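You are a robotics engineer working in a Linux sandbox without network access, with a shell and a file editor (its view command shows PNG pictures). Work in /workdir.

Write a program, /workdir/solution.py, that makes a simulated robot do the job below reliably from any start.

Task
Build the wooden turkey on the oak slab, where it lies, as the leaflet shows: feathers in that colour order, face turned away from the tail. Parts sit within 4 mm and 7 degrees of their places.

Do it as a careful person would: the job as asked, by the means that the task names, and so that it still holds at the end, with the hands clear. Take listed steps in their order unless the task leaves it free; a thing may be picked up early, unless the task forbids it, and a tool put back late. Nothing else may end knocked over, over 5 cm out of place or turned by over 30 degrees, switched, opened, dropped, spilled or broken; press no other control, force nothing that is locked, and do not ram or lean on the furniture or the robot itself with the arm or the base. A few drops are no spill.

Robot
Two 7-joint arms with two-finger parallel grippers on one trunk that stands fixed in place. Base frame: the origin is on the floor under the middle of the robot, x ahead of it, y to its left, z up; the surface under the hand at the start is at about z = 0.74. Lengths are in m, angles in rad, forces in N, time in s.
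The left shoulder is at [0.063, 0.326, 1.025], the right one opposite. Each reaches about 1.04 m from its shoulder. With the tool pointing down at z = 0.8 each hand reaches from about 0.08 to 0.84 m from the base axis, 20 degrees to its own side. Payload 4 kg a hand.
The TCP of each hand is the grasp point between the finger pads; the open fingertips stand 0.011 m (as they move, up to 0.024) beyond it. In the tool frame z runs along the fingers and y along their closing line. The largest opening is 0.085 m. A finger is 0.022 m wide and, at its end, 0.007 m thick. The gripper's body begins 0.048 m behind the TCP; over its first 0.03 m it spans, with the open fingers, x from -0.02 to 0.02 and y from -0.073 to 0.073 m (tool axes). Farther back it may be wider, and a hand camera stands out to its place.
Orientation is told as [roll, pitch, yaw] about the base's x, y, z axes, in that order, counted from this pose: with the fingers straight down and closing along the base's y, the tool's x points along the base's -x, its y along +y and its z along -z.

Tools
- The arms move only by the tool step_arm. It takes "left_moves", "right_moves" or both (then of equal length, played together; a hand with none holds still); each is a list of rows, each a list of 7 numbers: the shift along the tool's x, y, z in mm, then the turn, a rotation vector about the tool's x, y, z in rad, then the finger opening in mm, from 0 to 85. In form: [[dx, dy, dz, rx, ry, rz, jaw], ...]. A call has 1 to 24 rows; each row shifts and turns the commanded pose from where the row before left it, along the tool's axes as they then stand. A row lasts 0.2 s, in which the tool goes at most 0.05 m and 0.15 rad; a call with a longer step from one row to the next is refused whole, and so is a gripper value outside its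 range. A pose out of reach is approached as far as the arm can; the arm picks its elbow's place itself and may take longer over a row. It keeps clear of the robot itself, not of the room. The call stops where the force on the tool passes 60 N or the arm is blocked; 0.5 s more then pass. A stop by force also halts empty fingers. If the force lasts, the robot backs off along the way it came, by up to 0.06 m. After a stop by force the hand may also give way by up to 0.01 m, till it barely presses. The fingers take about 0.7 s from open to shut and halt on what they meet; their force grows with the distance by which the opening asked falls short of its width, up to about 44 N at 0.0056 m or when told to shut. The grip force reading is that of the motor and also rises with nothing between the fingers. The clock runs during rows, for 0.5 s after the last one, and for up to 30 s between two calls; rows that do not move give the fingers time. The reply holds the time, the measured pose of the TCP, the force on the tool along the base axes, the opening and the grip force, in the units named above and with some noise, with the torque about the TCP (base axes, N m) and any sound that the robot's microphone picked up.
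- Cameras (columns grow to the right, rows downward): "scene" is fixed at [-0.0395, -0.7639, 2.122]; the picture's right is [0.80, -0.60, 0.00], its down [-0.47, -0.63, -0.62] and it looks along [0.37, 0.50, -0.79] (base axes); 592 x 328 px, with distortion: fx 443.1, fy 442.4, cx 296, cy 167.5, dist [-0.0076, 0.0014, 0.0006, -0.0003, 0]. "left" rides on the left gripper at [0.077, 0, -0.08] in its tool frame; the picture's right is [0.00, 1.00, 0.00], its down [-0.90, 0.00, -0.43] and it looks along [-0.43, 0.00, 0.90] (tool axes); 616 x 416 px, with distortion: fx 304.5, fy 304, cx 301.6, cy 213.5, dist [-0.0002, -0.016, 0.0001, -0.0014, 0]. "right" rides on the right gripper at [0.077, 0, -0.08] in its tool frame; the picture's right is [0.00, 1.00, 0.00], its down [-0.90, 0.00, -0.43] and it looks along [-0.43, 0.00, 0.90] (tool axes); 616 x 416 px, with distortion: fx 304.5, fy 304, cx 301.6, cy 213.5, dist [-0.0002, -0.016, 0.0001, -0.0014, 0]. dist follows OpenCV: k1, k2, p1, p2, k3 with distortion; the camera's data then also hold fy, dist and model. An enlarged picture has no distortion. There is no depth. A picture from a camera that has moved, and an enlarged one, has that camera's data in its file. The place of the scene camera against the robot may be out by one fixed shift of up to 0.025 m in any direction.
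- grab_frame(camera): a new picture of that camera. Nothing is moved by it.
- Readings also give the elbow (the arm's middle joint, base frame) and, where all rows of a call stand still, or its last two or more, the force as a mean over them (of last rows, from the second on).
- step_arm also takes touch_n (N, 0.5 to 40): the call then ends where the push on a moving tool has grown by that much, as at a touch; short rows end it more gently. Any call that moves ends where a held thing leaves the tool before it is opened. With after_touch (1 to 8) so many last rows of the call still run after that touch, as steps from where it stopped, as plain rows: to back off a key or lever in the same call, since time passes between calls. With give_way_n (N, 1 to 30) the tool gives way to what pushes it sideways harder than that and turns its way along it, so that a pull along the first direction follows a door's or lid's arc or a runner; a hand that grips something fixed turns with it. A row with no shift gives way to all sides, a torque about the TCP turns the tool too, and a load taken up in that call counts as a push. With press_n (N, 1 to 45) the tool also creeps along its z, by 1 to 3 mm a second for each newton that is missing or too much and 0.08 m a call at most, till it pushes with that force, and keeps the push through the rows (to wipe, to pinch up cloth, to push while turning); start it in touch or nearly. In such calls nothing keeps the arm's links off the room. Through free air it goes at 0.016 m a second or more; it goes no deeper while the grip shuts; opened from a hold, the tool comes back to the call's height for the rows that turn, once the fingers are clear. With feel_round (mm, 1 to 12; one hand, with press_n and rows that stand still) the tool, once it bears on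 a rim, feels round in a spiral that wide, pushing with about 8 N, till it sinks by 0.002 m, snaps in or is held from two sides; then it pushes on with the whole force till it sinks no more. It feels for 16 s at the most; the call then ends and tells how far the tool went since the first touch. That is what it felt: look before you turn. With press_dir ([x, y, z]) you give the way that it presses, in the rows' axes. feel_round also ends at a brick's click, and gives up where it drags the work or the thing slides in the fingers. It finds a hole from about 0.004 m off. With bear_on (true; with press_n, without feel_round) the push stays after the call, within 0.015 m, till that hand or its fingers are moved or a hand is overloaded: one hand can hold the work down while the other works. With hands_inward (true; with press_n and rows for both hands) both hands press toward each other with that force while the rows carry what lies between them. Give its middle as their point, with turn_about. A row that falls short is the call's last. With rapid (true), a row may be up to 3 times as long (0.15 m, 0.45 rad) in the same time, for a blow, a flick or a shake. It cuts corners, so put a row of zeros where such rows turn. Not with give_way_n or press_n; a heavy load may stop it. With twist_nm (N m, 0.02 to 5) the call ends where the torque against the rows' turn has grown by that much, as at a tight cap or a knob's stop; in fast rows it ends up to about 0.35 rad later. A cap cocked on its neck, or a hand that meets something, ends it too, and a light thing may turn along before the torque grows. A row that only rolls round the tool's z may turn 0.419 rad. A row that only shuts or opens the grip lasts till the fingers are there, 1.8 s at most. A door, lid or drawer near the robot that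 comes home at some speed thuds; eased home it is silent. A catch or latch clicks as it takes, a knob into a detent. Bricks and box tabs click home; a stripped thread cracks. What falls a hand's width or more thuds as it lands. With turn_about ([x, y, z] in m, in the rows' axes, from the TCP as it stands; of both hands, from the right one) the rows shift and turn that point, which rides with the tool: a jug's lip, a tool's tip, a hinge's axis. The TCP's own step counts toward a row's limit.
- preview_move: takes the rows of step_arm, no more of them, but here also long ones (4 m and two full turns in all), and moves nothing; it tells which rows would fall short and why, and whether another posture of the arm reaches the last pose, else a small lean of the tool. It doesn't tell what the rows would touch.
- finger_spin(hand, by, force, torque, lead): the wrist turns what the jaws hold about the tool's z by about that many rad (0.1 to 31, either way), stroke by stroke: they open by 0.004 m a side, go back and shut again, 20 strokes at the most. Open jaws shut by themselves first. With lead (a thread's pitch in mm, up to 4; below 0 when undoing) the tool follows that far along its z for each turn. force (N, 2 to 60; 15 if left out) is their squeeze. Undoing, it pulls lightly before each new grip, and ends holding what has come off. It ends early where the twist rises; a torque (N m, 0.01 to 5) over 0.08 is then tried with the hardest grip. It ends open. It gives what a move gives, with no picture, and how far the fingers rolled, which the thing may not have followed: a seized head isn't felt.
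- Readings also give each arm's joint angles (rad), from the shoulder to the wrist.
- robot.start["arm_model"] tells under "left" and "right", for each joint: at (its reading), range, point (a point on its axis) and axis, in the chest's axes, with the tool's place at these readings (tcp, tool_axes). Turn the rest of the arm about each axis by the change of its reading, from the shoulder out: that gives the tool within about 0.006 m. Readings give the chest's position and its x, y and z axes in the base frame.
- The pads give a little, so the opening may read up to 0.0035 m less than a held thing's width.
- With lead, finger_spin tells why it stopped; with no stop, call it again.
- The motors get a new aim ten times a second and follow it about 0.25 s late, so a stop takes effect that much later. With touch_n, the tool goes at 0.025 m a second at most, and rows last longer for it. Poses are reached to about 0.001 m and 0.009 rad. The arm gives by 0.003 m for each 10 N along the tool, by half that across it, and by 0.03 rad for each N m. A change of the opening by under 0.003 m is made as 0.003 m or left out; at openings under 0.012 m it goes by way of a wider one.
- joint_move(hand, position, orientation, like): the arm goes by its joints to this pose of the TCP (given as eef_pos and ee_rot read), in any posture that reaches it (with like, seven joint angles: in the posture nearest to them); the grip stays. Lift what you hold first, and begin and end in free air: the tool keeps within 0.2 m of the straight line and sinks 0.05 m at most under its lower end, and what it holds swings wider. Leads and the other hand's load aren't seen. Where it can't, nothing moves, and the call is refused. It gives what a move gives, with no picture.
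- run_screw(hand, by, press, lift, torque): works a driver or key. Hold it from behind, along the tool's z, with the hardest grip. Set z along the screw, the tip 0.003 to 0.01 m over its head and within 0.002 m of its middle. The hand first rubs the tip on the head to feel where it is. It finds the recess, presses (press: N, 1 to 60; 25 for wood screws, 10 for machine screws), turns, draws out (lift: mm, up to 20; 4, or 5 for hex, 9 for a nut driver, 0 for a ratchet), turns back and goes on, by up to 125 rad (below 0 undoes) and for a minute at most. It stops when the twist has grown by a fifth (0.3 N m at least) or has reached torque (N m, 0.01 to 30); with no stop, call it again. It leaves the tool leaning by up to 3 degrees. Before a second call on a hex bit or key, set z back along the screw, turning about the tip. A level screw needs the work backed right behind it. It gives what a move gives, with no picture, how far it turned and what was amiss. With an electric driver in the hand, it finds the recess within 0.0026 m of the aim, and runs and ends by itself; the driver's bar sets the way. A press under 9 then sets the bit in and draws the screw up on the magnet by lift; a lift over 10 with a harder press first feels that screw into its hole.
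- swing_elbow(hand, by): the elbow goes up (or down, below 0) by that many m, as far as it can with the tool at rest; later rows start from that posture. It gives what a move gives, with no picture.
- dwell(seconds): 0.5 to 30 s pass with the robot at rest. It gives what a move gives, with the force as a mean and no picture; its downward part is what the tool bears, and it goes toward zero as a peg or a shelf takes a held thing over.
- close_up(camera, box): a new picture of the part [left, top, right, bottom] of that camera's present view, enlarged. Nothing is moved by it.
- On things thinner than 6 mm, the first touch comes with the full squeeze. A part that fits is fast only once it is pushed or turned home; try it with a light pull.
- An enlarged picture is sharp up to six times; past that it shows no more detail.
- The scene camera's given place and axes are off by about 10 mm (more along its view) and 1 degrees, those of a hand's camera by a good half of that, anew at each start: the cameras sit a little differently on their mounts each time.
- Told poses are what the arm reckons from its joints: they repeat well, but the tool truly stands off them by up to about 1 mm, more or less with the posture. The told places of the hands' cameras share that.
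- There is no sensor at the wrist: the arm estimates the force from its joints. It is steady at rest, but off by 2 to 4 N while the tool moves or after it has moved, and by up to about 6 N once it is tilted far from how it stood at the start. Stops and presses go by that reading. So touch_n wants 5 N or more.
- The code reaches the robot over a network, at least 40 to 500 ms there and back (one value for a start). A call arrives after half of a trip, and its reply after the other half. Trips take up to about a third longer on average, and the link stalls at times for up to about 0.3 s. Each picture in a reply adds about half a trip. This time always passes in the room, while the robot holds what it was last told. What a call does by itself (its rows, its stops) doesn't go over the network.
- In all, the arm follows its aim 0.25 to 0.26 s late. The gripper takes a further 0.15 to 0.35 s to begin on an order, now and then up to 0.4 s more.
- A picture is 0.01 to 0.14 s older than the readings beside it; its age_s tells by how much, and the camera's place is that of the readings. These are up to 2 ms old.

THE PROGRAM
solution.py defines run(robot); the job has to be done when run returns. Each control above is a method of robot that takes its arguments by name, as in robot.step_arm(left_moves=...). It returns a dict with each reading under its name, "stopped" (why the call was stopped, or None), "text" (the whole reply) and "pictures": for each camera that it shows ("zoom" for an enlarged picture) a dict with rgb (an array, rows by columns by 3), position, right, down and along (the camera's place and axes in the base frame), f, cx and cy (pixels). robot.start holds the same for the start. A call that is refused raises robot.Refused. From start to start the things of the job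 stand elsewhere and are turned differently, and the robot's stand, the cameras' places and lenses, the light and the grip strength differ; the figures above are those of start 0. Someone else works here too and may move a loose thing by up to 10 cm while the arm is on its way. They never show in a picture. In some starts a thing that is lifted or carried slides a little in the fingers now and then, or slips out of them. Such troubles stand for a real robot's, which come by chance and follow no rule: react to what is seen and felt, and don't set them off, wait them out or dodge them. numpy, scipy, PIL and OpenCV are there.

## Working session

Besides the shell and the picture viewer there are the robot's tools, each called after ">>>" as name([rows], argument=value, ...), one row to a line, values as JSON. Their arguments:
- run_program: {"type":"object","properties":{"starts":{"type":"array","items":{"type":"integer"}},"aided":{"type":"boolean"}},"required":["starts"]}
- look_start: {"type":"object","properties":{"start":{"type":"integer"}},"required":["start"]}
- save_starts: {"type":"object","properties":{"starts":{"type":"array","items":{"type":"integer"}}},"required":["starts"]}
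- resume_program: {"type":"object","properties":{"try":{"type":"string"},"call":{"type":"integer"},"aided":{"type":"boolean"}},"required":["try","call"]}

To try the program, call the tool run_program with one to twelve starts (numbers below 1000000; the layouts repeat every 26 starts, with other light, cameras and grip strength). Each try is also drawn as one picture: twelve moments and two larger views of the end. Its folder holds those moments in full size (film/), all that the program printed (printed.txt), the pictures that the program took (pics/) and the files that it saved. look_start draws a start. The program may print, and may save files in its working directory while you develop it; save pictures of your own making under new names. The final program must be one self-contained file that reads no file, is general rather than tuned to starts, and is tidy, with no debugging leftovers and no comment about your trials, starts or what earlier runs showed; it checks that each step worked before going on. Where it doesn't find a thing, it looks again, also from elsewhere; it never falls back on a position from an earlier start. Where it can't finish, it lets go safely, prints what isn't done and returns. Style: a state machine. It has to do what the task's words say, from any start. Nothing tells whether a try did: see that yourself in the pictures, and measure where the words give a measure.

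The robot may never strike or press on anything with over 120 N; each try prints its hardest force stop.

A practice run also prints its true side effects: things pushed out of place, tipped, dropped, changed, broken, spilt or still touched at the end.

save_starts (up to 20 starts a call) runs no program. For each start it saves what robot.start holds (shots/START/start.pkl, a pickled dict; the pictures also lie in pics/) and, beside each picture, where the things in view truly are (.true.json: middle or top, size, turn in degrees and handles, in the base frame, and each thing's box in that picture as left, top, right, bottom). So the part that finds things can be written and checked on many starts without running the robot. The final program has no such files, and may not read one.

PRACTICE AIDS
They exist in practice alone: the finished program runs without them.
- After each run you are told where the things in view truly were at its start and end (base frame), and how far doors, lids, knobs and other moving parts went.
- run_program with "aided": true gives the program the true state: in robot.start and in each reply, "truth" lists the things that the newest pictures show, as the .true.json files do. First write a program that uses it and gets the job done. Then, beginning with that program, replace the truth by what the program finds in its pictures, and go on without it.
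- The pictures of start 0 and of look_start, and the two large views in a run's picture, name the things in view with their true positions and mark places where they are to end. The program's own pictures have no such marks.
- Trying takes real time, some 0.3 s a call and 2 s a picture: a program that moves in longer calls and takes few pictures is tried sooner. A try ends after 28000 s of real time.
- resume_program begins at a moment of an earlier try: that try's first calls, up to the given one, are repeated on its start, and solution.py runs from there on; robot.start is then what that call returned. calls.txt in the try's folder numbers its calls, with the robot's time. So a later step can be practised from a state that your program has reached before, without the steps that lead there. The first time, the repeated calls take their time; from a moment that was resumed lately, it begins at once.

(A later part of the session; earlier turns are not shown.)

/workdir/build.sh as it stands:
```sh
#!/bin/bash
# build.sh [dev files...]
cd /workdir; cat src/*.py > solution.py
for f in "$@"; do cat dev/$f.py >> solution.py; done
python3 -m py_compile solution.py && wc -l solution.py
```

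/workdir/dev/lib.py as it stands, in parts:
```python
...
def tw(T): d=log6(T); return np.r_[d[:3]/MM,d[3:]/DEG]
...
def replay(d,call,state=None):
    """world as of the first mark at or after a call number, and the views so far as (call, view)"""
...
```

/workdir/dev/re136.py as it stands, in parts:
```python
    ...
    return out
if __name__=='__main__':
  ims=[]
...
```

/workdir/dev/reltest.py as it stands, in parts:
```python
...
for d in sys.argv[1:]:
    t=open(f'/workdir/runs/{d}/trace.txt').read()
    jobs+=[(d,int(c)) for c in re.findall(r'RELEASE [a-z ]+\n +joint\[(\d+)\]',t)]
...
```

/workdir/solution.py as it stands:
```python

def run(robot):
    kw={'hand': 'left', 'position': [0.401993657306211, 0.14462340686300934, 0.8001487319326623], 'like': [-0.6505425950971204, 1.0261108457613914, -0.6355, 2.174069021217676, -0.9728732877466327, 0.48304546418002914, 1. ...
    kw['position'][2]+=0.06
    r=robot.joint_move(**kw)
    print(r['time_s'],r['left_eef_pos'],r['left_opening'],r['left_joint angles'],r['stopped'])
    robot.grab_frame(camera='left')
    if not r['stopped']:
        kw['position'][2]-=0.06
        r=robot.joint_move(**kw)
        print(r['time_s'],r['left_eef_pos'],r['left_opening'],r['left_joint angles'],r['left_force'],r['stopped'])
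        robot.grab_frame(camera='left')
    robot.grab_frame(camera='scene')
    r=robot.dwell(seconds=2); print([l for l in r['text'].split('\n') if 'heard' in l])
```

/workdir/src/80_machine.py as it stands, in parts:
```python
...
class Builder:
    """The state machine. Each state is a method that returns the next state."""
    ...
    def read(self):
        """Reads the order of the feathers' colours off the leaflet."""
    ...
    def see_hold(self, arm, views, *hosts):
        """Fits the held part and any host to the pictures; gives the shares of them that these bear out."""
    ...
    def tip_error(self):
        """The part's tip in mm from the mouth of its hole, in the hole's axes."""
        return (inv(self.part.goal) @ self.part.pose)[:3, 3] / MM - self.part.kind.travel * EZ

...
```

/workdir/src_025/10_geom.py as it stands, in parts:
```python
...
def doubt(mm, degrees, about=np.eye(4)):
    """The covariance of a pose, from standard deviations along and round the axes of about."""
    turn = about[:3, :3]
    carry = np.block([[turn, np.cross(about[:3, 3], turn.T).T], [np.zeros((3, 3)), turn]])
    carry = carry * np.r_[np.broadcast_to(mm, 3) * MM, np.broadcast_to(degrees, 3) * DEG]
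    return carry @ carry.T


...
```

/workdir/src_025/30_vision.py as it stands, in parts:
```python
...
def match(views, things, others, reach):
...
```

```bash
cd /workdir; ls runs | tail -14; grep -n "joint\|TROUBLE" runs/027_start148/trace.txt | sed -n 1,70p | cut -c1-220; cat dev/trace.py | head -80
```

```text
026_start136
027_start140
027_start141
027_start142
027_start143
027_start144
027_start145
027_start146
027_start147
027_start148
027_start149
027_start150
027_start151
028_start151
28:   joint[54] [0.88 0.96] tip [ 2.78 -0.46 36.36] rot [-0.12  0.13 -0.4 ] part [ 0.3  -0.1  -1.17 -0.07 -0.01 -0.42] host [-1.98 -0.32 -0.02]
30:   joint[58] [0.89 0.93] tip [0.04 0.59 9.79] rot [ 0.19 -0.11  0.4 ] part [-0.18  0.47  0.62 -0.04 -0.03  0.43] host [-0.11  0.1   0.34]
32:   joint[62] [0.9  0.94] tip [ 0.22 -0.31  3.19] rot [-0.4   0.05 -0.34] part [-0.09 -0.17 -0.48 -0.    0.07 -0.23] host [-0.14  0.21 -0.15]
38:   joint[69] [0.91 0.91] tip [ -0.06  -0.01 -16.79] rot [-0.24  0.33  0.03] part [-0.36 -0.6  -0.36 -0.35  0.11 -0.11] host [ 0.11 -0.14  0.06]
40:   joint[74] [0.93 0.96] tip [  0.19  -0.03 -16.74] rot [-0.12  0.    0.2 ] part [ 0.22  0.04 -0.17  0.07 -0.58  0.16] host [ 0.04  0.07 -0.12]
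52:   joint[90] [0.93 0.89] tip [-1.93 -4.63 18.86] rot [-0.78 -0.44  0.63] part [ -2.05  -4.76 -17.44  -0.69  -0.2    0.9 ] host [ 0.05 -0.26 -0.  ]
54:   joint[94] [0.92 0.91] tip [0.27 0.25 9.74] rot [-0.23 -0.37 -0.1 ] part [ 1.04 -0.81 -0.15 -0.45 -0.59  0.02] host [ 0.19  0.24 -0.35]
56:   joint[98] [0.93 0.92] tip [ 0.18 -0.72  3.95] rot [-0.22  0.1  -0.07] part [-0.27  0.23 -0.14  0.11  0.13  0.04] host [0.02 0.17 0.28]
62:   joint[106] [0.94 0.93] tip [  0.86  -0.42 -18.86] rot [ 0.65  0.98 -0.11] part [-1.03  0.61 -0.13  0.31  0.4   0.14] host [-0.55  0.11  0.04]
64:   joint[111] [0.92 0.93] tip [ -0.2    0.33 -19.12] rot [2.77 1.32 1.14] part [0.03 0.5  0.14 1.92 0.34 0.84] host [ 0.47 -0.58 -0.19]
76:   joint[125] [0.91 0.92] tip [ 1.43 -2.66 40.51] rot [0.05 0.01 0.94] part [ 0.24 -1.99  2.66  0.18 -0.19  1.08] host [-0.31  0.81 -0.43]
78:   joint[129] [0.9  0.92] tip [-0.14 -0.29  8.11] rot [-0.33 -0.34  0.61] part [ 0.01  0.24 -0.48 -0.02 -0.18  0.85] host [-0.28  0.48  0.07]
80:   joint[133] [0.91 0.92] tip [-0.23  0.29  3.77] rot [-0.18  0.17 -0.03] part [-0.23  0.01 -0.5  -0.05  0.04  0.03] host [-0.13  0.16  0.01]
86:   joint[142] [0.9  0.92] tip [ -0.08   0.07 -19.11] rot [-0.31 -0.43 -0.29] part [ 0.47 -0.11 -0.02  0.05 -0.03 -0.33] host [ 0.37 -0.14 -0.01]
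88:   joint[147] [0.89 0.93] tip [ -0.01   0.4  -19.23] rot [ 2.66 -0.37  0.37] part [-0.37  0.41 -0.42  2.95  0.18  0.68] host [-0.02  0.33 -0.19]
100:   joint[161] [0.95 0.91] tip [-3.72  0.27 37.8 ] rot [-0.17 -0.22  0.33] part [ 0.55  0.1   0.54  0.04 -0.27  0.42] host [ 3.23 -0.39  0.43]
102:   joint[165] [0.92 0.62] tip [-0.22  0.77  4.25] rot [-0.4  -1.66 -0.81] part [-0.18  0.29 -3.5  -0.11  0.36 -0.03] host [-3.51 -0.4   1.44]
104:   joint[169] [0.96 0.63] tip [ 0.53 -0.55  4.42] rot [-0.13 -1.01 -0.62] part [-0.3   0.01  2.46  0.08 -0.01 -0.14] host [-1.73 -1.1   2.23]
110:   joint[183] [0.92 0.63] tip [ -2.12   0.1  -19.16] rot [0.5  1.22 0.24] part [-2.33 -0.76  0.9  -0.12  1.32 -0.07] host [-0.36 -1.14  0.37]
112:   joint[188] [0.94 0.63] tip [ -0.32   0.84 -23.45] rot [ 3.02 -0.04  0.23] part [ 2.75  0.38 -4.04  1.75 -2.21 -0.67] host [ 1.83 -1.12 -0.98]
113:  TROUBLE RELEASE the yellow feather is not in its place
119:  TROUBLE PICK the yellow feather is not where it was
137:   joint[214] [0.9  0.54] tip [-3.45 -0.65 44.74] rot [-1.99 -0.65 -1.49] part [ 0.28 -0.81  1.4  -1.58 -0.2  -0.14] host [ 2.87  2.9  -4.87]
139:   joint[218] [0.91 0.56] tip [-1.14 -0.84  9.45] rot [-0.04 -2.02 -1.6 ] part [ 0.23 -0.61  0.52  0.03 -0.15  0.07] host [-2.6  -0.02 -0.08]
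141:   joint[222] [0.88 0.6 ] tip [-1.41 -0.76  4.01] rot [ 0.38 -0.57 -1.01] part [ 0.28  1.   -3.8  -0.13  0.08 -0.27] host [-0.49  1.75 -3.42]
147:   joint[233] [0.91 0.56] tip [-1.55  0.17  8.22] rot [ 0.54 -0.35  0.45] part [-0.57  2.87  3.73  1.48  0.12  0.58] host [0.06 1.42 2.41]
149:   joint[237] [0.9  0.55] tip [-1.94 -1.91  9.52] rot [ 0.1  -0.03  0.77] part [ 0.29 -0.54 -0.43  0.01 -0.08 -0.17] host [ 2.15  1.34 -0.81]
151:   joint[241] [0.91 0.92] tip [13.13  4.81 -0.54] rot [-0.08  6.15  1.52] part [ 0.2  -2.87 -0.25  0.04 -0.03 -0.54] host [-1.27 -7.1   1.69]
158:   joint[246] [0.55 0.91] tip [-3.13 -8.27 46.57] rot [-5.79  0.78  0.65] part [-2.36 -5.23  6.55 -6.02  1.18  0.51] host [ 0.27  3.82 -0.45]
159:  TROUBLE AIM the yellow feather and its place are not clearly seen
167:   joint[252] [0.88 0.94] tip [-3.86 16.14 34.67] rot [10.05  2.26 -1.17] part [-3.05 16.01 -2.42 10.44  2.13 -0.95] host [0.36 0.5  1.29]
174:   joint[257] [0.92 0.94] tip [ 0.52  1.13 37.37] rot [ 0.7   0.1  -0.15] part [ 0.37  0.56 -0.77  0.68 -0.05 -0.33] host [-0.43 -0.88 -0.14]
176:   joint[261] [0.88 0.86] tip [-2.28 -0.74  9.75] rot [ 0.09  1.12 -0.89] part [-2.26  0.43  2.1   0.2   1.02 -1.12] host [ 0.36 -0.11  1.54]
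178:   joint[265] [0.88 0.94] tip [ 1.98 -1.09  3.09] rot [-0.76 -1.43  1.4 ] part [ 1.79 -0.57 -0.19 -0.14 -1.01  1.53] host [-0.68  0.47  0.97]
180:   joint[269] [0.9  0.94] tip [0.65 0.08 4.14] rot [-0.01  0.06 -0.04] part [ 0.01  0.39  0.23  0.01 -0.05 -0.23] host [-0.45  0.08 -0.13]
186:   joint[274] [0.94 0.93] tip [  0.44  -0.18 -19.39] rot [-0.19  0.14 -0.24] part [ 0.41 -0.37 -1.59 -0.23 -0.08 -0.17] host [ 0.18  0.07 -1.34]
188:   joint[279] [0.94 0.95] tip [ -0.26   0.52 -19.2 ] rot [2.65 0.2  0.17] part [-0.11  0.65  0.4   2.84 -0.02  0.45] host [ 0.67 -0.11  0.17]
199:   joint[291] [0.95 0.94] tip [ 0.93 -0.75 39.01] rot [-0.52  0.01  0.06] part [-0.28 -1.28  1.09 -0.29 -0.12  0.36] host [-0.32 -0.87  0.07]
201:   joint[295] [0.94 0.91] tip [-0.27  0.35  9.07] rot [0.18 0.43 0.13] part [ 0.38  0.53  0.85  0.29 -0.3   0.07] host [0.27 0.32 0.29]
203:   joint[299] [0.94 0.93] tip [-0.65 -0.4   3.25] rot [-0.01 -0.42 -0.13] part [-0.38 -0.63 -0.07 -0.01  0.21 -0.13] host [-0.5  -0.2   0.66]
209:   joint[307] [0.95 0.93] tip [ -0.24   0.2  -19.13] rot [-0.26  0.26 -0.38] part [ 0.2   0.43 -0.36  0.14  0.1  -0.25] host [ 0.15  0.34 -0.49]
211:   joint[312] [0.79 0.91] tip [  0.16   0.37 -18.64] rot [ 0.31 -0.32  1.24] part [ 0.44 -0.09  0.52  0.52 -0.51  1.61] host [-0.08 -0.34  0.04]
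222:   joint[324] [0.96 0.71] tip [-4.26 -0.92 39.72] rot [ 0.47 -2.51 -0.37] part [-0.26  0.13  1.19  0.18  0.23  0.06] host [-3.97  0.19 -0.63]
224:   joint[328] [0.94 0.88] tip [2.67 0.93 7.09] rot [0.03 2.51 0.29] part [ 0.61  0.84 -0.83  0.43 -0.34 -0.35] host [3.48 0.37 1.02]
226:   joint[332] [0.94 0.72] tip [-1.01 -0.03  4.05] rot [ 0.52 -2.33 -0.26] part [-0.22  0.35  0.08  0.19 -0.01  0.46] host [-3.63 -0.13  0.48]
228:   joint[336] [0.91 0.86] tip [1.13 0.03 3.46] rot [-0.25  2.34  0.48] part [ 0.42 -0.18 -0.29 -0.05 -0.05 -0.26] host [ 3.88  0.47 -0.18]
234:   joint[348] [0.91 0.93] tip [ -0.55  -0.25 -19.06] rot [ 0.18  0.32 -0.06] part [-0.58  0.04 -1.29 -0.08  0.25  0.04] host [-0.22 -0.4  -0.69]
236:   joint[353] [0.94 0.92] tip [ -0.21  -0.45 -18.97] rot [-2.44 -0.05 -0.63] part [ 0.48 -0.24  0.12 -2.72 -0.5  -0.76] host [ 0.42 -0.03  0.02]
247:   joint[366] [0.96 0.9 ] tip [ 0.12 -0.01 37.52] rot [0.17 0.76 0.23] part [ 0.32  0.9  -0.17  0.15  0.07 -0.19] host [ 0.87  0.26 -0.36]
249:   joint[370] [0.95 0.86] tip [0.72 0.09 9.95] rot [-0.25 -0.27 -0.19] part [-0.22 -0.16  0.86  0.05  0.05 -0.06] host [-0.46  0.05  0.16]
251:   joint[374] [0.96 0.88] tip [0.64 0.45 4.45] rot [0.02 0.   0.12] part [ 0.15  0.19 -0.67  0.08 -0.12 -0.  ] host [ 0.19 -0.   -0.06]
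257:   joint[381] [0.92 0.89] tip [ -2.5   -1.15 -18.6 ] rot [-0.96  1.96 -0.88] part [-2.18 -1.18  0.65 -0.75  1.37 -0.48] host [-0.1  -0.31  0.19]
259:   joint[386] [0.94 0.88] tip [ -0.24  -0.39 -18.75] rot [-2.47  1.3   0.22] part [ 2.45  0.19  0.36 -1.68 -0.63  0.92] host [0.31 0.15 0.31]
270:   joint[398] [0.95 0.94] tip [ 0.48 -0.48 39.24] rot [-0.77  0.4   0.02] part [ 0.19  0.3   1.99 -0.47  0.32 -0.11] host [-0.04  0.17 -0.31]
272:   joint[402] [0.96 0.92] tip [ 0.04 -1.13  9.04] rot [ 0.21 -0.39 -0.25] part [ 0.33 -0.68 -0.4   0.04 -0.26 -0.39] host [-0.17 -0.45 -0.12]
274:   joint[406] [0.95 0.94] tip [-1.01 -0.37  3.9 ] rot [-0.03  0.45  0.12] part [-0.44 -0.37 -0.25 -0.04  0.11  0.08] host [ 0.22 -0.01  0.38]
280:   joint[416] [0.97 0.91] tip [  0.28   0.34 -18.94] rot [ 0.33 -0.44  0.32] part [-0.02  0.39 -0.13  0.04 -0.09 -0.16] host [ 0.03 -0.41 -0.22]
282:   joint[421] [0.95 0.88] tip [  0.21  -0.29 -18.93] rot [-2.51  0.29 -0.74] part [-0.68 -0.65  0.81 -2.81  0.76 -1.04] host [0.16 0.72 0.19]
293:   joint[438] [0.87 0.88] tip [ 1.45 -1.7  38.73] rot [-0.53 -0.04  0.06] part [-2.67 -1.51  1.04 -0.48 -0.2  -0.16] host [-4.15  0.88  0.26]
295:   joint[442] [0.88 0.89] tip [-1.02  0.36  9.36] rot [ 0.09  0.19 -0.11] part [-0.68 -0.24  0.09  0.15  0.47 -0.04] host [-0.07 -0.33 -0.24]
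297:   joint[446] [0.88 0.9 ] tip [ 0.4  -0.68  4.47] rot [-0.16 -0.17 -0.05] part [ 0.59  0.69 -0.05 -0.17 -0.42  0.03] host [-0.01  0.38  0.35]
303:   joint[457] [0.89 0.91] tip [  0.4   -0.01 -16.27] rot [ 0.14 -0.39 -0.13] part [ 0.33  0.07 -0.15  0.36 -0.07  0.  ] host [ 0.02  0.07 -0.2 ]
305:   joint[462] [0.9 0.9] tip [  0.34  -0.06 -16.28] rot [ 0.11 -0.38 -0.13] part [-0.05 -0.12 -0.54  0.05 -0.01 -0.  ] host [ 0.12 -0.05 -0.42]
316:   joint[475] [0.78 0.88] tip [-0.32 -0.81 35.46] rot [ 0.23 -0.98  0.  ] part [ 0.96 -0.25 -1.52  0.06 -1.08  0.  ] host [0.73 0.55 0.38]
318:   joint[479] [0.77 0.9 ] tip [-0.59 -0.43  9.46] rot [-0.37  0.45  0.  ] part [-0.76  0.17  0.66 -0.4   0.31 -0.  ] host [-0.09  0.24  0.27]
320:   joint[483] [0.77 0.89] tip [ 0.29 -0.15  3.39] rot [-0.12  0.33 -0.  ] part [-0.1  -0.37 -0.02 -0.1   0.58 -0.  ] host [-0.03  0.04 -0.01]
326:   joint[494] [0.78 0.87] tip [  0.3    0.63 -13.43] rot [ 0.9  -1.21 -0.  ] part [ 0.69  0.52 -0.48  0.66 -0.88 -0.  ] host [ 0.06 -0.13  0.12]
328:   joint[499] [0.79 0.92] tip [ -0.16  -0.04 -13.38] rot [0.41 0.   0.  ] part [-0.3  -0.09 -0.42 -0.61  1.17 -0.  ] host [ 0.15  0.03 -0.34]
340:   joint[513] [0.93 0.86] tip [-0.2  -1.55 39.35] rot [ 0.9  -0.11  2.17] part [ 0.63 -0.19  0.67  0.65 -0.21  2.  ] host [ 0.41  0.19 -0.44]
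342:   joint[517] [0.94 0.86] tip [ 0.43 -2.01  8.34] rot [-1.17 -0.85  0.5 ] part [ 1.19 -1.13  0.03 -0.8  -0.89  0.34] host [ 0.01  0.02 -0.03]


# ---- dev only: tracing
import traceback as _tb
STOP_AT=globals().get('STOP_AT'); VERB=globals().get('VERB',1)
_out=open('trace.txt','w')
def say(*a): print(*a,file=_out,flush=True)
def _state(b):
    w=b.world
    return dict(board=w.board and w.board.pose,slab=w.slab and w.slab.pose,leaflet=w.leaflet and w.leaflet.pose,parts=[(p.name,p.colour,p.pose,p.known,p.seated) for p in w.parts],
      part=w.parts.index(b.part) if b.part else None,arms=[(a.mount.pose,a.blue,a.load and w.parts.index(a.load),a.hold,a.grasp and (a.grasp.tool,a.grasp.width,a.grasp.cost),a.jaw,a.aim) for a in w.arms])
def _wrap(cls,name,before=None,after=None):
    f=getattr(cls,name)
    def g(s,*a,**k):
        if before: before(s,*a,**k)
        r=f(s,*a,**k)
        if after: after(s,r,*a,**k)
        return r
    setattr(cls,name,g)
def _gd(g): return f'w{g.width} c{g.cost:.1f} at{g.tool[:3,3]/MM} z{g.tool[:3,2]}'
def run(robot):
    R=Logged(robot); b=Builder(R); w=b.world; t0=_time.time(); seen=Counter()
    if globals().get('RESTORE'): RESTORE(b); Builder.survey=lambda s:State[FIRST]
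    def mark(*a): R.put(('mark',a,_state(b)))
    for st in State:
        if st is State.DONE: continue
        def before(s,st=st):
            say(f'[{R.n}|{R.t:.0f}s] {st.name} {s.part and s.part.name}'); mark(st.name); seen[st.name]+=1
            if STOP_AT and STOP_AT(s,st): raise KeyboardInterrupt
        _wrap(Builder,st.name.lower(),before)
    _wrap(Builder,'examine',lambda s,p,c,*a:mark('examine',p.name,c),lambda s,r,p,c,*a:say('   examine',p.name,c/MM,p.known,p.pose[2,:3]))
    _id=identify
    def ident(*a): r=_id(*a); say('     identify',round(r[1],2)); return r
    globals()['identify']=ident
    _wrap(Builder,'take',lambda s,way,tool:say('   take',way.arm.side,_gd(way.grasp),'dir',tool[:3,2],'corr',tw(inv(way.path[1])@tool),'open',way.opening),lambda s,r,way,tool:say('     opening',round(way.arm.opening,1),'F',way.arm.force,'err',tw(inv(tool)@way.arm.pose)))
    def bh(s,arm,*a,**k): s._h=arm.hold; mark('see_hold',arm.side)
    _wrap(Builder,'see_hold',bh,lambda s,r,arm,views,*a,**k:say('   hold',r,round(support(views,arm.load,w.seen(),0.6)[0],2),'moved(tool axes)',tw(arm.hold@inv(s._h))))
    def aj(s,r,arm): say(f'   joint[{R.n}]',np.array(r),'tip',s.tip_error(),'rot',tw(inv(s.part.goal)@s.part.pose)[3:],'part',tw(inv(s.part.kind.alike(s._p,s.part.pose))@s.part.pose),'host',tw(inv(s._o)@s.part.host.pose)[:3]); mark('joint',arm.side,[t.pose for t in s.rig.told.values()])
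    def bj(s,arm): s._p,s._o=s.part.pose,s.part.host.pose
    _wrap(Builder,'see_joint',bj,aj)
    def ap(s,r,arm,mm,*a,**k): say(f'   push {mm:.1f}',r,'tip',s.tip_error(),'F',(arm.force-s._f)@s.part.goal[:3,:3])
    def bp(s,arm,mm,*a,**k):
        if s.tip_error()[2]>0: s._f=arm.force; say('   before push: tip',s.tip_error())
    _wrap(Builder,'push',bp,ap)
    _wrap(Builder,'carry',None,lambda s,r:say('   place',s.way.arm.side,'dir',s.way.path[1][:3,2],'watch',unit(s.part.pose[:3,3]-s.way.arm.other.camera[:3,3])))
    _wrap(Rig,'park',lambda s,a,*k,**kk:say('   park',a.side))
    def tb(s,st,e):
        say('  TROUBLE',st.name,e if isinstance(e,Trouble) else _tb.format_exc())
        if sum(s.troubles.values())>=globals().get("MAXT",10): raise KeyboardInterrupt
    _wrap(Builder,'troubled',tb)
    try: EXPERIMENT(b,R,mark) if 'EXPERIMENT' in globals() else b.run()
    except KeyboardInterrupt: pass
    except Exception: say(_tb.format_exc()); print(_tb.format_exc()[-400:])
    mark('end')
    print('seated',sum(p.seated for p in w.parts),'sim',round(R.t),'calls',R.n,'wall',round(_time.time()-t0),'cpu',round(_time.process_time()))
```

```bash
cd /workdir; ls dev; cat dev/lib.py; cat dev/log.py; cat py
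```

```text
P.pkl
base0.py
bias.py
blk.py
bodyside.py
c.py
calib.py
calib2.py
calib3.py
col.py
core.py
cover.py
data1.py
drop.py
ed.py
exp1.py
f2.py
f3.py
fake.py
fit1.py
fit2.py
fitd.py
holdtest.py
hov.py
jd.py
lib.py
log.py
look1.py
look2.py
look3.py
maxt.py
mkcases.py
mkrestore.py
mount8.pkl
nopick.py
opt.py
pickview.py
q.py
re136.py
rect.py
ref.py
reltest.py
restore.py
rt.py
rt2.py
see.py
show.py
sim.py
slides.py
slidetest.py
st.sh
stop1.py
stop2.py
stuck.py
stuck2.py
stuck3.py
stuck4.py
t.sh
takes.py
trace.py
tries.py
w151.py
why.py
why2.py
wingopt.py
import os,pickle,glob,json,time,sys
for _f in sorted(glob.glob('/workdir/src/*.py')): exec(compile(open(_f).read(),_f,'exec'))
np.set_printoptions(precision=2,suppress=True,linewidth=170)
sys.path.insert(0,'/workdir/dev')
from rect import tile
def load(f): return pickle.load(open(f,'rb'))
def tw(T): d=log6(T); return np.r_[d[:3]/MM,d[3:]/DEG]
def draw(view,things,others=(),scale=1.0,col=(0,255,0)):
    im=cv2.resize(view.rgb[:,:,::-1],None,fx=scale,fy=scale,interpolation=cv2.INTER_CUBIC)
    for t in things:
        p,w=view.outline(t,[*things,*others])
        for u in (view.project(p)+0.5)*scale-0.5: cv2.circle(im,(int(u[0]*16),int(u[1]*16)),9,col,-1,cv2.LINE_AA,4)
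    return im
def start_of(s): return load(f'/workdir/shots/{s}/start.pkl')
def truth_of(s):
    T={}
    for c in ['scene','left','right']:
        for t in json.load(open(f'/workdir/shots/{s}/pics/000_{c}.true.json'))['things']: T[(t['name'],tuple(t['centre']))]=t
    return list(T.values())
def read_log(d):
    out=[]; f=open(f'/workdir/runs/{d}/log.pkl','rb')
    while True:
        try: n,kw,r=pickle.load(f)
        except EOFError: break
        for p in (r.get('pictures') or {}).values(): p['rgb']=cv2.imdecode(p['rgb'],1)
        out.append((n,kw,r))
    return out
def data_views(d):
    """world after calibration, and the views by mark"""
    L=read_log(d); w=World(L[0][2]); rig=Rig(None,w); V={'calib':[rig.view(a,a.picture) for a in w.arms]}; key='calib'; truth={}
    for n,kw,r in L:
        for t in r.get('truth') or []: truth[t['name']]=t
        if n=='mark':
            if kw[0]=='calib':
                w.board,w.slab,w.leaflet=Thing(BOARD,kw[1]),Thing(SLAB,kw[1]),Thing(LEAFLET,kw[1]@LEAFLET_PLACE)
                for a,m in zip(w.arms,kw[2]): a.mount.put(m)
            key=kw[0]
        elif n in('step_arm','joint_move') and 'refused' not in r:
            rig.note(r,w.left if 'left_moves' in kw or kw.get('hand')=='left' else w.right,None)
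        elif n in('grab_frame','close_up'):
            a=w.left if kw['camera']=='left' else w.right; V.setdefault(key,[]).append(rig.view(a,list(r['pictures'].values())[0]))
    return w,V,truth
def marks(d):
    out=[]; f=open(f'/workdir/runs/{d}/log.pkl','rb')
    while True:
        try: n,kw,r=pickle.load(f)
        except EOFError: break
        if n=='mark': out.append((kw,r))
    return out
def restore(w,S):
    if S['board'] is None: return
    w.board,w.slab,w.leaflet=Thing(BOARD,S['board']),Thing(SLAB,S['slab']),Thing(LEAFLET,S['leaflet'])
    if S['parts']:
        w.parts=parts_in_order(w.slab,[p[1] for p in S['parts'][1:8]])
        for p,(n,c,X,k,s) in zip(w.parts,S['parts']): p.put(X); p.known=k; p.seated=s
    for a,(m,blue,load,hold,g,jaw,aim) in zip(w.arms,S['arms']):
        a.mount.put(m); a.blue=blue; a.load=None if load is None else w.parts[load]; a.hold=hold; a.grasp=g and Grasp(*g); a.jaw=jaw; a.aim=aim
def replay(d,call,state=None):
    """world as of the first mark at or after a call number, and the views so far as (call, view)"""
    f=open(f'/workdir/runs/{d}/log.pkl','rb'); k=0; V=[]; rows=[]
    while True:
        try: n,kw,r=pickle.load(f)
        except EOFError: break
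        if n=='start': w=World(dict(r,pictures={c:dict(p,rgb=cv2.imdecode(p['rgb'],1)) for c,p in r['pictures'].items()})); rig=Rig(None,w); continue
        if n=='mark':
            S=r
            if k>=call and state in(None,kw[0]): break
            continue
        k+=1
        if 'refused' in r: continue
        if n in('grab_frame','close_up'):
            if k>call-40:
                a=w.left if kw['camera']=='left' else w.right; p=list(r['pictures'].values())[0]; p['rgb']=cv2.imdecode(p['rgb'],1); v=rig.view(a,p); v.arm=a; V.append((k,v))
        else: rig.note(r,w.left if 'left_moves' in kw or kw.get('hand')=='left' else w.right,None)
    restore(w,S)
    for k,v in V: v.blue=v.arm.blue
    return w,dict(V),S


# ---- dev only
import pickle as _pk, time as _time
np.set_printoptions(precision=2,suppress=True,linewidth=170)
def tw(T): d=log6(T); return np.r_[d[:3]/MM,d[3:]/DEG]
def _pack(r):
    r=dict(r)
    if r.get('pictures'): r['pictures']={k:dict(p,rgb=cv2.imencode('.jpg',np.asarray(p['rgb']),[1,97,cv2.IMWRITE_JPEG_SAMPLING_FACTOR,cv2.IMWRITE_JPEG_SAMPLING_FACTOR_444])[1]) for k,p in r['pictures'].items()}
    return r
class Logged:
    def __init__(s,robot):
        s._r=robot; s.start=globals().get('START0') or robot.start; s.Refused=robot.Refused; s.f=open('log.pkl','wb'); s.n=0; s.t=robot.start.get('time_s',0); s.truth={}; s.put(('start',{},_pack(s.start))); s.see(robot.start)
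    def put(s,x): _pk.dump(x,s.f); s.f.flush()
    def see(s,r):
        for t in r.get('truth') or []: s.truth[t['name']]=t
    def __getattr__(s,name):
        def call(**kw):
            s.n+=1
            try: r=getattr(s._r,name)(**kw)
            except s.Refused as e:
                s.put((name,kw,{'refused':str(e)})); print('  refused',name,str(e)[:150]); raise
            s.t=r.get('time_s',s.t); s.see(r); s.put((name,kw,_pack(r))); return r
        return call
#!/bin/bash
OMP_NUM_THREADS=1 OPENBLAS_NUM_THREADS=1 PYTHONPATH=/workdir/dev:$PYTHONPATH exec python3 "$@"
```

```bash
cd /workdir; cat > dev/hostfit.py <<'EOF'
from lib import *
import re
from multiprocessing import Pool
def cases(d):
    out=[]
    for l in open(f'/workdir/runs/{d}/trace.txt'):
        m=re.match(r'\s+joint\[(\d+)\] \[\s*([\d.]+)\s+([\d.]+)\s*\]',l)
        if m: out.append((d,int(m[1]),float(m[2]),float(m[3])))
    return out
def one(c):
    d,call,a,b=c; res=[]
    for variant in (0,1):
        w,V,S=replay(d,call,'see_hold')
        B=Builder.__new__(Builder); B.world=w; B.part=w.parts[S['part']]; arm=B.holder
        if arm is None or call not in V or max(V)!=call: return c,None
        views=[V[call-1],V[call]]; host=B.part.host
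        for view, trust in zip(views, (None, doubt(2, 0.15))): view.told.put(view.told.guess, trust)
        sp=doubt(2,0.1 if host is w.slab else 1)
        host.put(host.pose,sp); t=time.time(); p0=host.pose
        sh=B.see_hold(arm,views,host)
        if variant and host is not w.slab and sh[1]<0.8:
            first=(sh,host.pose,arm.hold,views[1].told.pose)
            host.put(host.goal,sp); views[1].told.pose=views[1].told.guess
            sh=B.see_hold(arm,views,host)
        res.append((np.array(sh),tw(inv(host.goal)@host.pose) if host is not w.slab else None,B.tip_error(),round(time.time()-t,1)))
    return c,(host.name if host is not w.slab else 'slab',res)
if __name__=='__main__':
    C=[c for d in sorted(glob.glob('/workdir/runs/027_*')) for c in cases(os.path.basename(d))]
    print(len(C),np.histogram([c[3] for c in C],[0,.5,.6,.7,.75,.8,.85,1])[0])
    C=[c for c in C if c[3]<0.75]
    with Pool(4) as p:
        for c,r in p.imap(one,C):
            if r: print(c,r[0]); [print('     ',*x) for x in r[1]]
EOF
nproc; time ./py dev/hostfit.py 2>&1 | cut -c1-170 | head -120
```

```text
2
857 [  0   4   5   2   0  26 820]
('027_start148', 165, 0.92, 0.62) tail
      [0.93 0.6 ] [-0.18 -0.55  3.77  0.55  1.53  1.42] [0.17 1.   3.89] 8.6
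      [0.94 0.9 ] [3.2  0.66 0.07 0.13 0.06 0.31] [ 0.58 -0.07  9.02] 15.9
('027_start148', 169, 0.96, 0.63) tail
      [0.96 0.63] [-1.93 -0.69  3.64  0.47  2.24  2.3 ] [ 0.55 -0.55  4.4 ] 7.6
      [0.96 0.92] [ 3.1   0.77 -0.13  0.18  0.12  0.12] [ 0.93 -1.26  9.38] 14.5
('027_start148', 183, 0.92, 0.63) tail
      [0.92 0.63] [-2.18 -0.67  3.65  0.42  2.5   2.31] [ -2.15   0.09 -19.23] 7.7
      [0.93 0.85] [0.2  0.33 0.97 0.11 0.21 0.11] [ -0.17  -0.15 -16.15] 16.2
('027_start148', 214, 0.9, 0.54) tail
      [0.89 0.55] [ 1.83 -0.48 -2.06 -0.54  2.19  2.33] [-3.52 -1.15 44.67] 8.5
      [0.91 0.94] [ 0.81  1.   -1.77 -0.06 -0.25  0.34] [ 5.07  0.1  44.04] 8.2
('027_start148', 218, 0.91, 0.56) tail
      [0.91 0.58] [-0.33 -0.15 -2.33 -0.19  3.49  4.72] [-1.37 -0.89  9.55] 8.1
      [0.94 0.94] [ 0.19  0.76  0.92  0.1  -0.16  0.34] [7.52 0.61 8.13] 12.8
('027_start148', 222, 0.88, 0.6) tail
      [0.9  0.59] [-0.66 -0.02 -2.09 -0.9   3.67  5.58] [-1.36 -0.98  4.12] 6.2
      [0.9  0.94] [ 0.42  1.01  1.17  0.11 -0.16  0.38] [7.22 1.39 2.39] 14.1
('027_start148', 233, 0.91, 0.56) tail
      [0.91 0.58] [-0.85  1.88 -3.11 -1.19  4.    6.1 ] [-1.45 -0.78  7.99] 8.0
      [0.9  0.95] [ 0.39  1.23  0.31  0.07 -0.12  0.52] [8.28 2.25 5.78] 8.2
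('027_start148', 237, 0.9, 0.55) tail
      [0.91 0.55] [-0.58  3.69 -3.4  -0.32  4.73  4.88] [-0.52 -1.07  8.73] 6.5
      [0.92 0.94] [ 0.61  1.19 -1.77 -0.04 -0.05  0.49] [10.2   1.57  5.71] 8.3
('027_start148', 324, 0.96, 0.71) tail
      [0.96 0.69] [-4.06  0.7   0.03  0.04  3.35  0.13] [-5.16 -0.95 39.74] 5.1
      [0.96 0.69] [-4.05  0.68  0.03  0.04  3.31  0.12] [-5.08 -0.95 39.75] 7.7
('027_start148', 332, 0.94, 0.72) tail
      [0.94 0.74] [-3.86  1.08  1.4   0.1   2.15  0.29] [-0.54  0.16  3.95] 5.2
      [0.93 0.85] [-0.14  1.07  0.72  0.17  0.13  0.47] [-0.1  -0.15  3.8 ] 6.8
real	0m54.590s
user	1m45.307s
sys	0m0.855s
```

```bash
cd /workdir; ./build.sh; cp solution.py plain_029.py; rm -rf src_029; cp -r src src_029; python3 - <<'EOF'
import ast,re,collections
s=open('/workdir/solution.py').read()
t=ast.parse(s)
names=collections.Counter(re.findall(r'[A-Za-z_][A-Za-z_0-9]*',s))
defs=set()
for n in ast.walk(t):
    if isinstance(n,(ast.FunctionDef,ast.ClassDef)): defs.add(n.name)
    if isinstance(n,ast.Name) and isinstance(n.ctx,ast.Store): defs.add(n.id)
    if isinstance(n,ast.Attribute) and isinstance(n.ctx,ast.Store): defs.add(n.attr)
    if isinstance(n,ast.alias): defs.add(n.asname or n.name)
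print([d for d in defs if names[d]<2])
EOF
```

```text
2390 solution.py
['inspect', 'choose', 'release', 'hand_over', 'survey', 'locate', 'check_board', 'pick', 'decide', 'give_up', 'put_down', 'recover']
```

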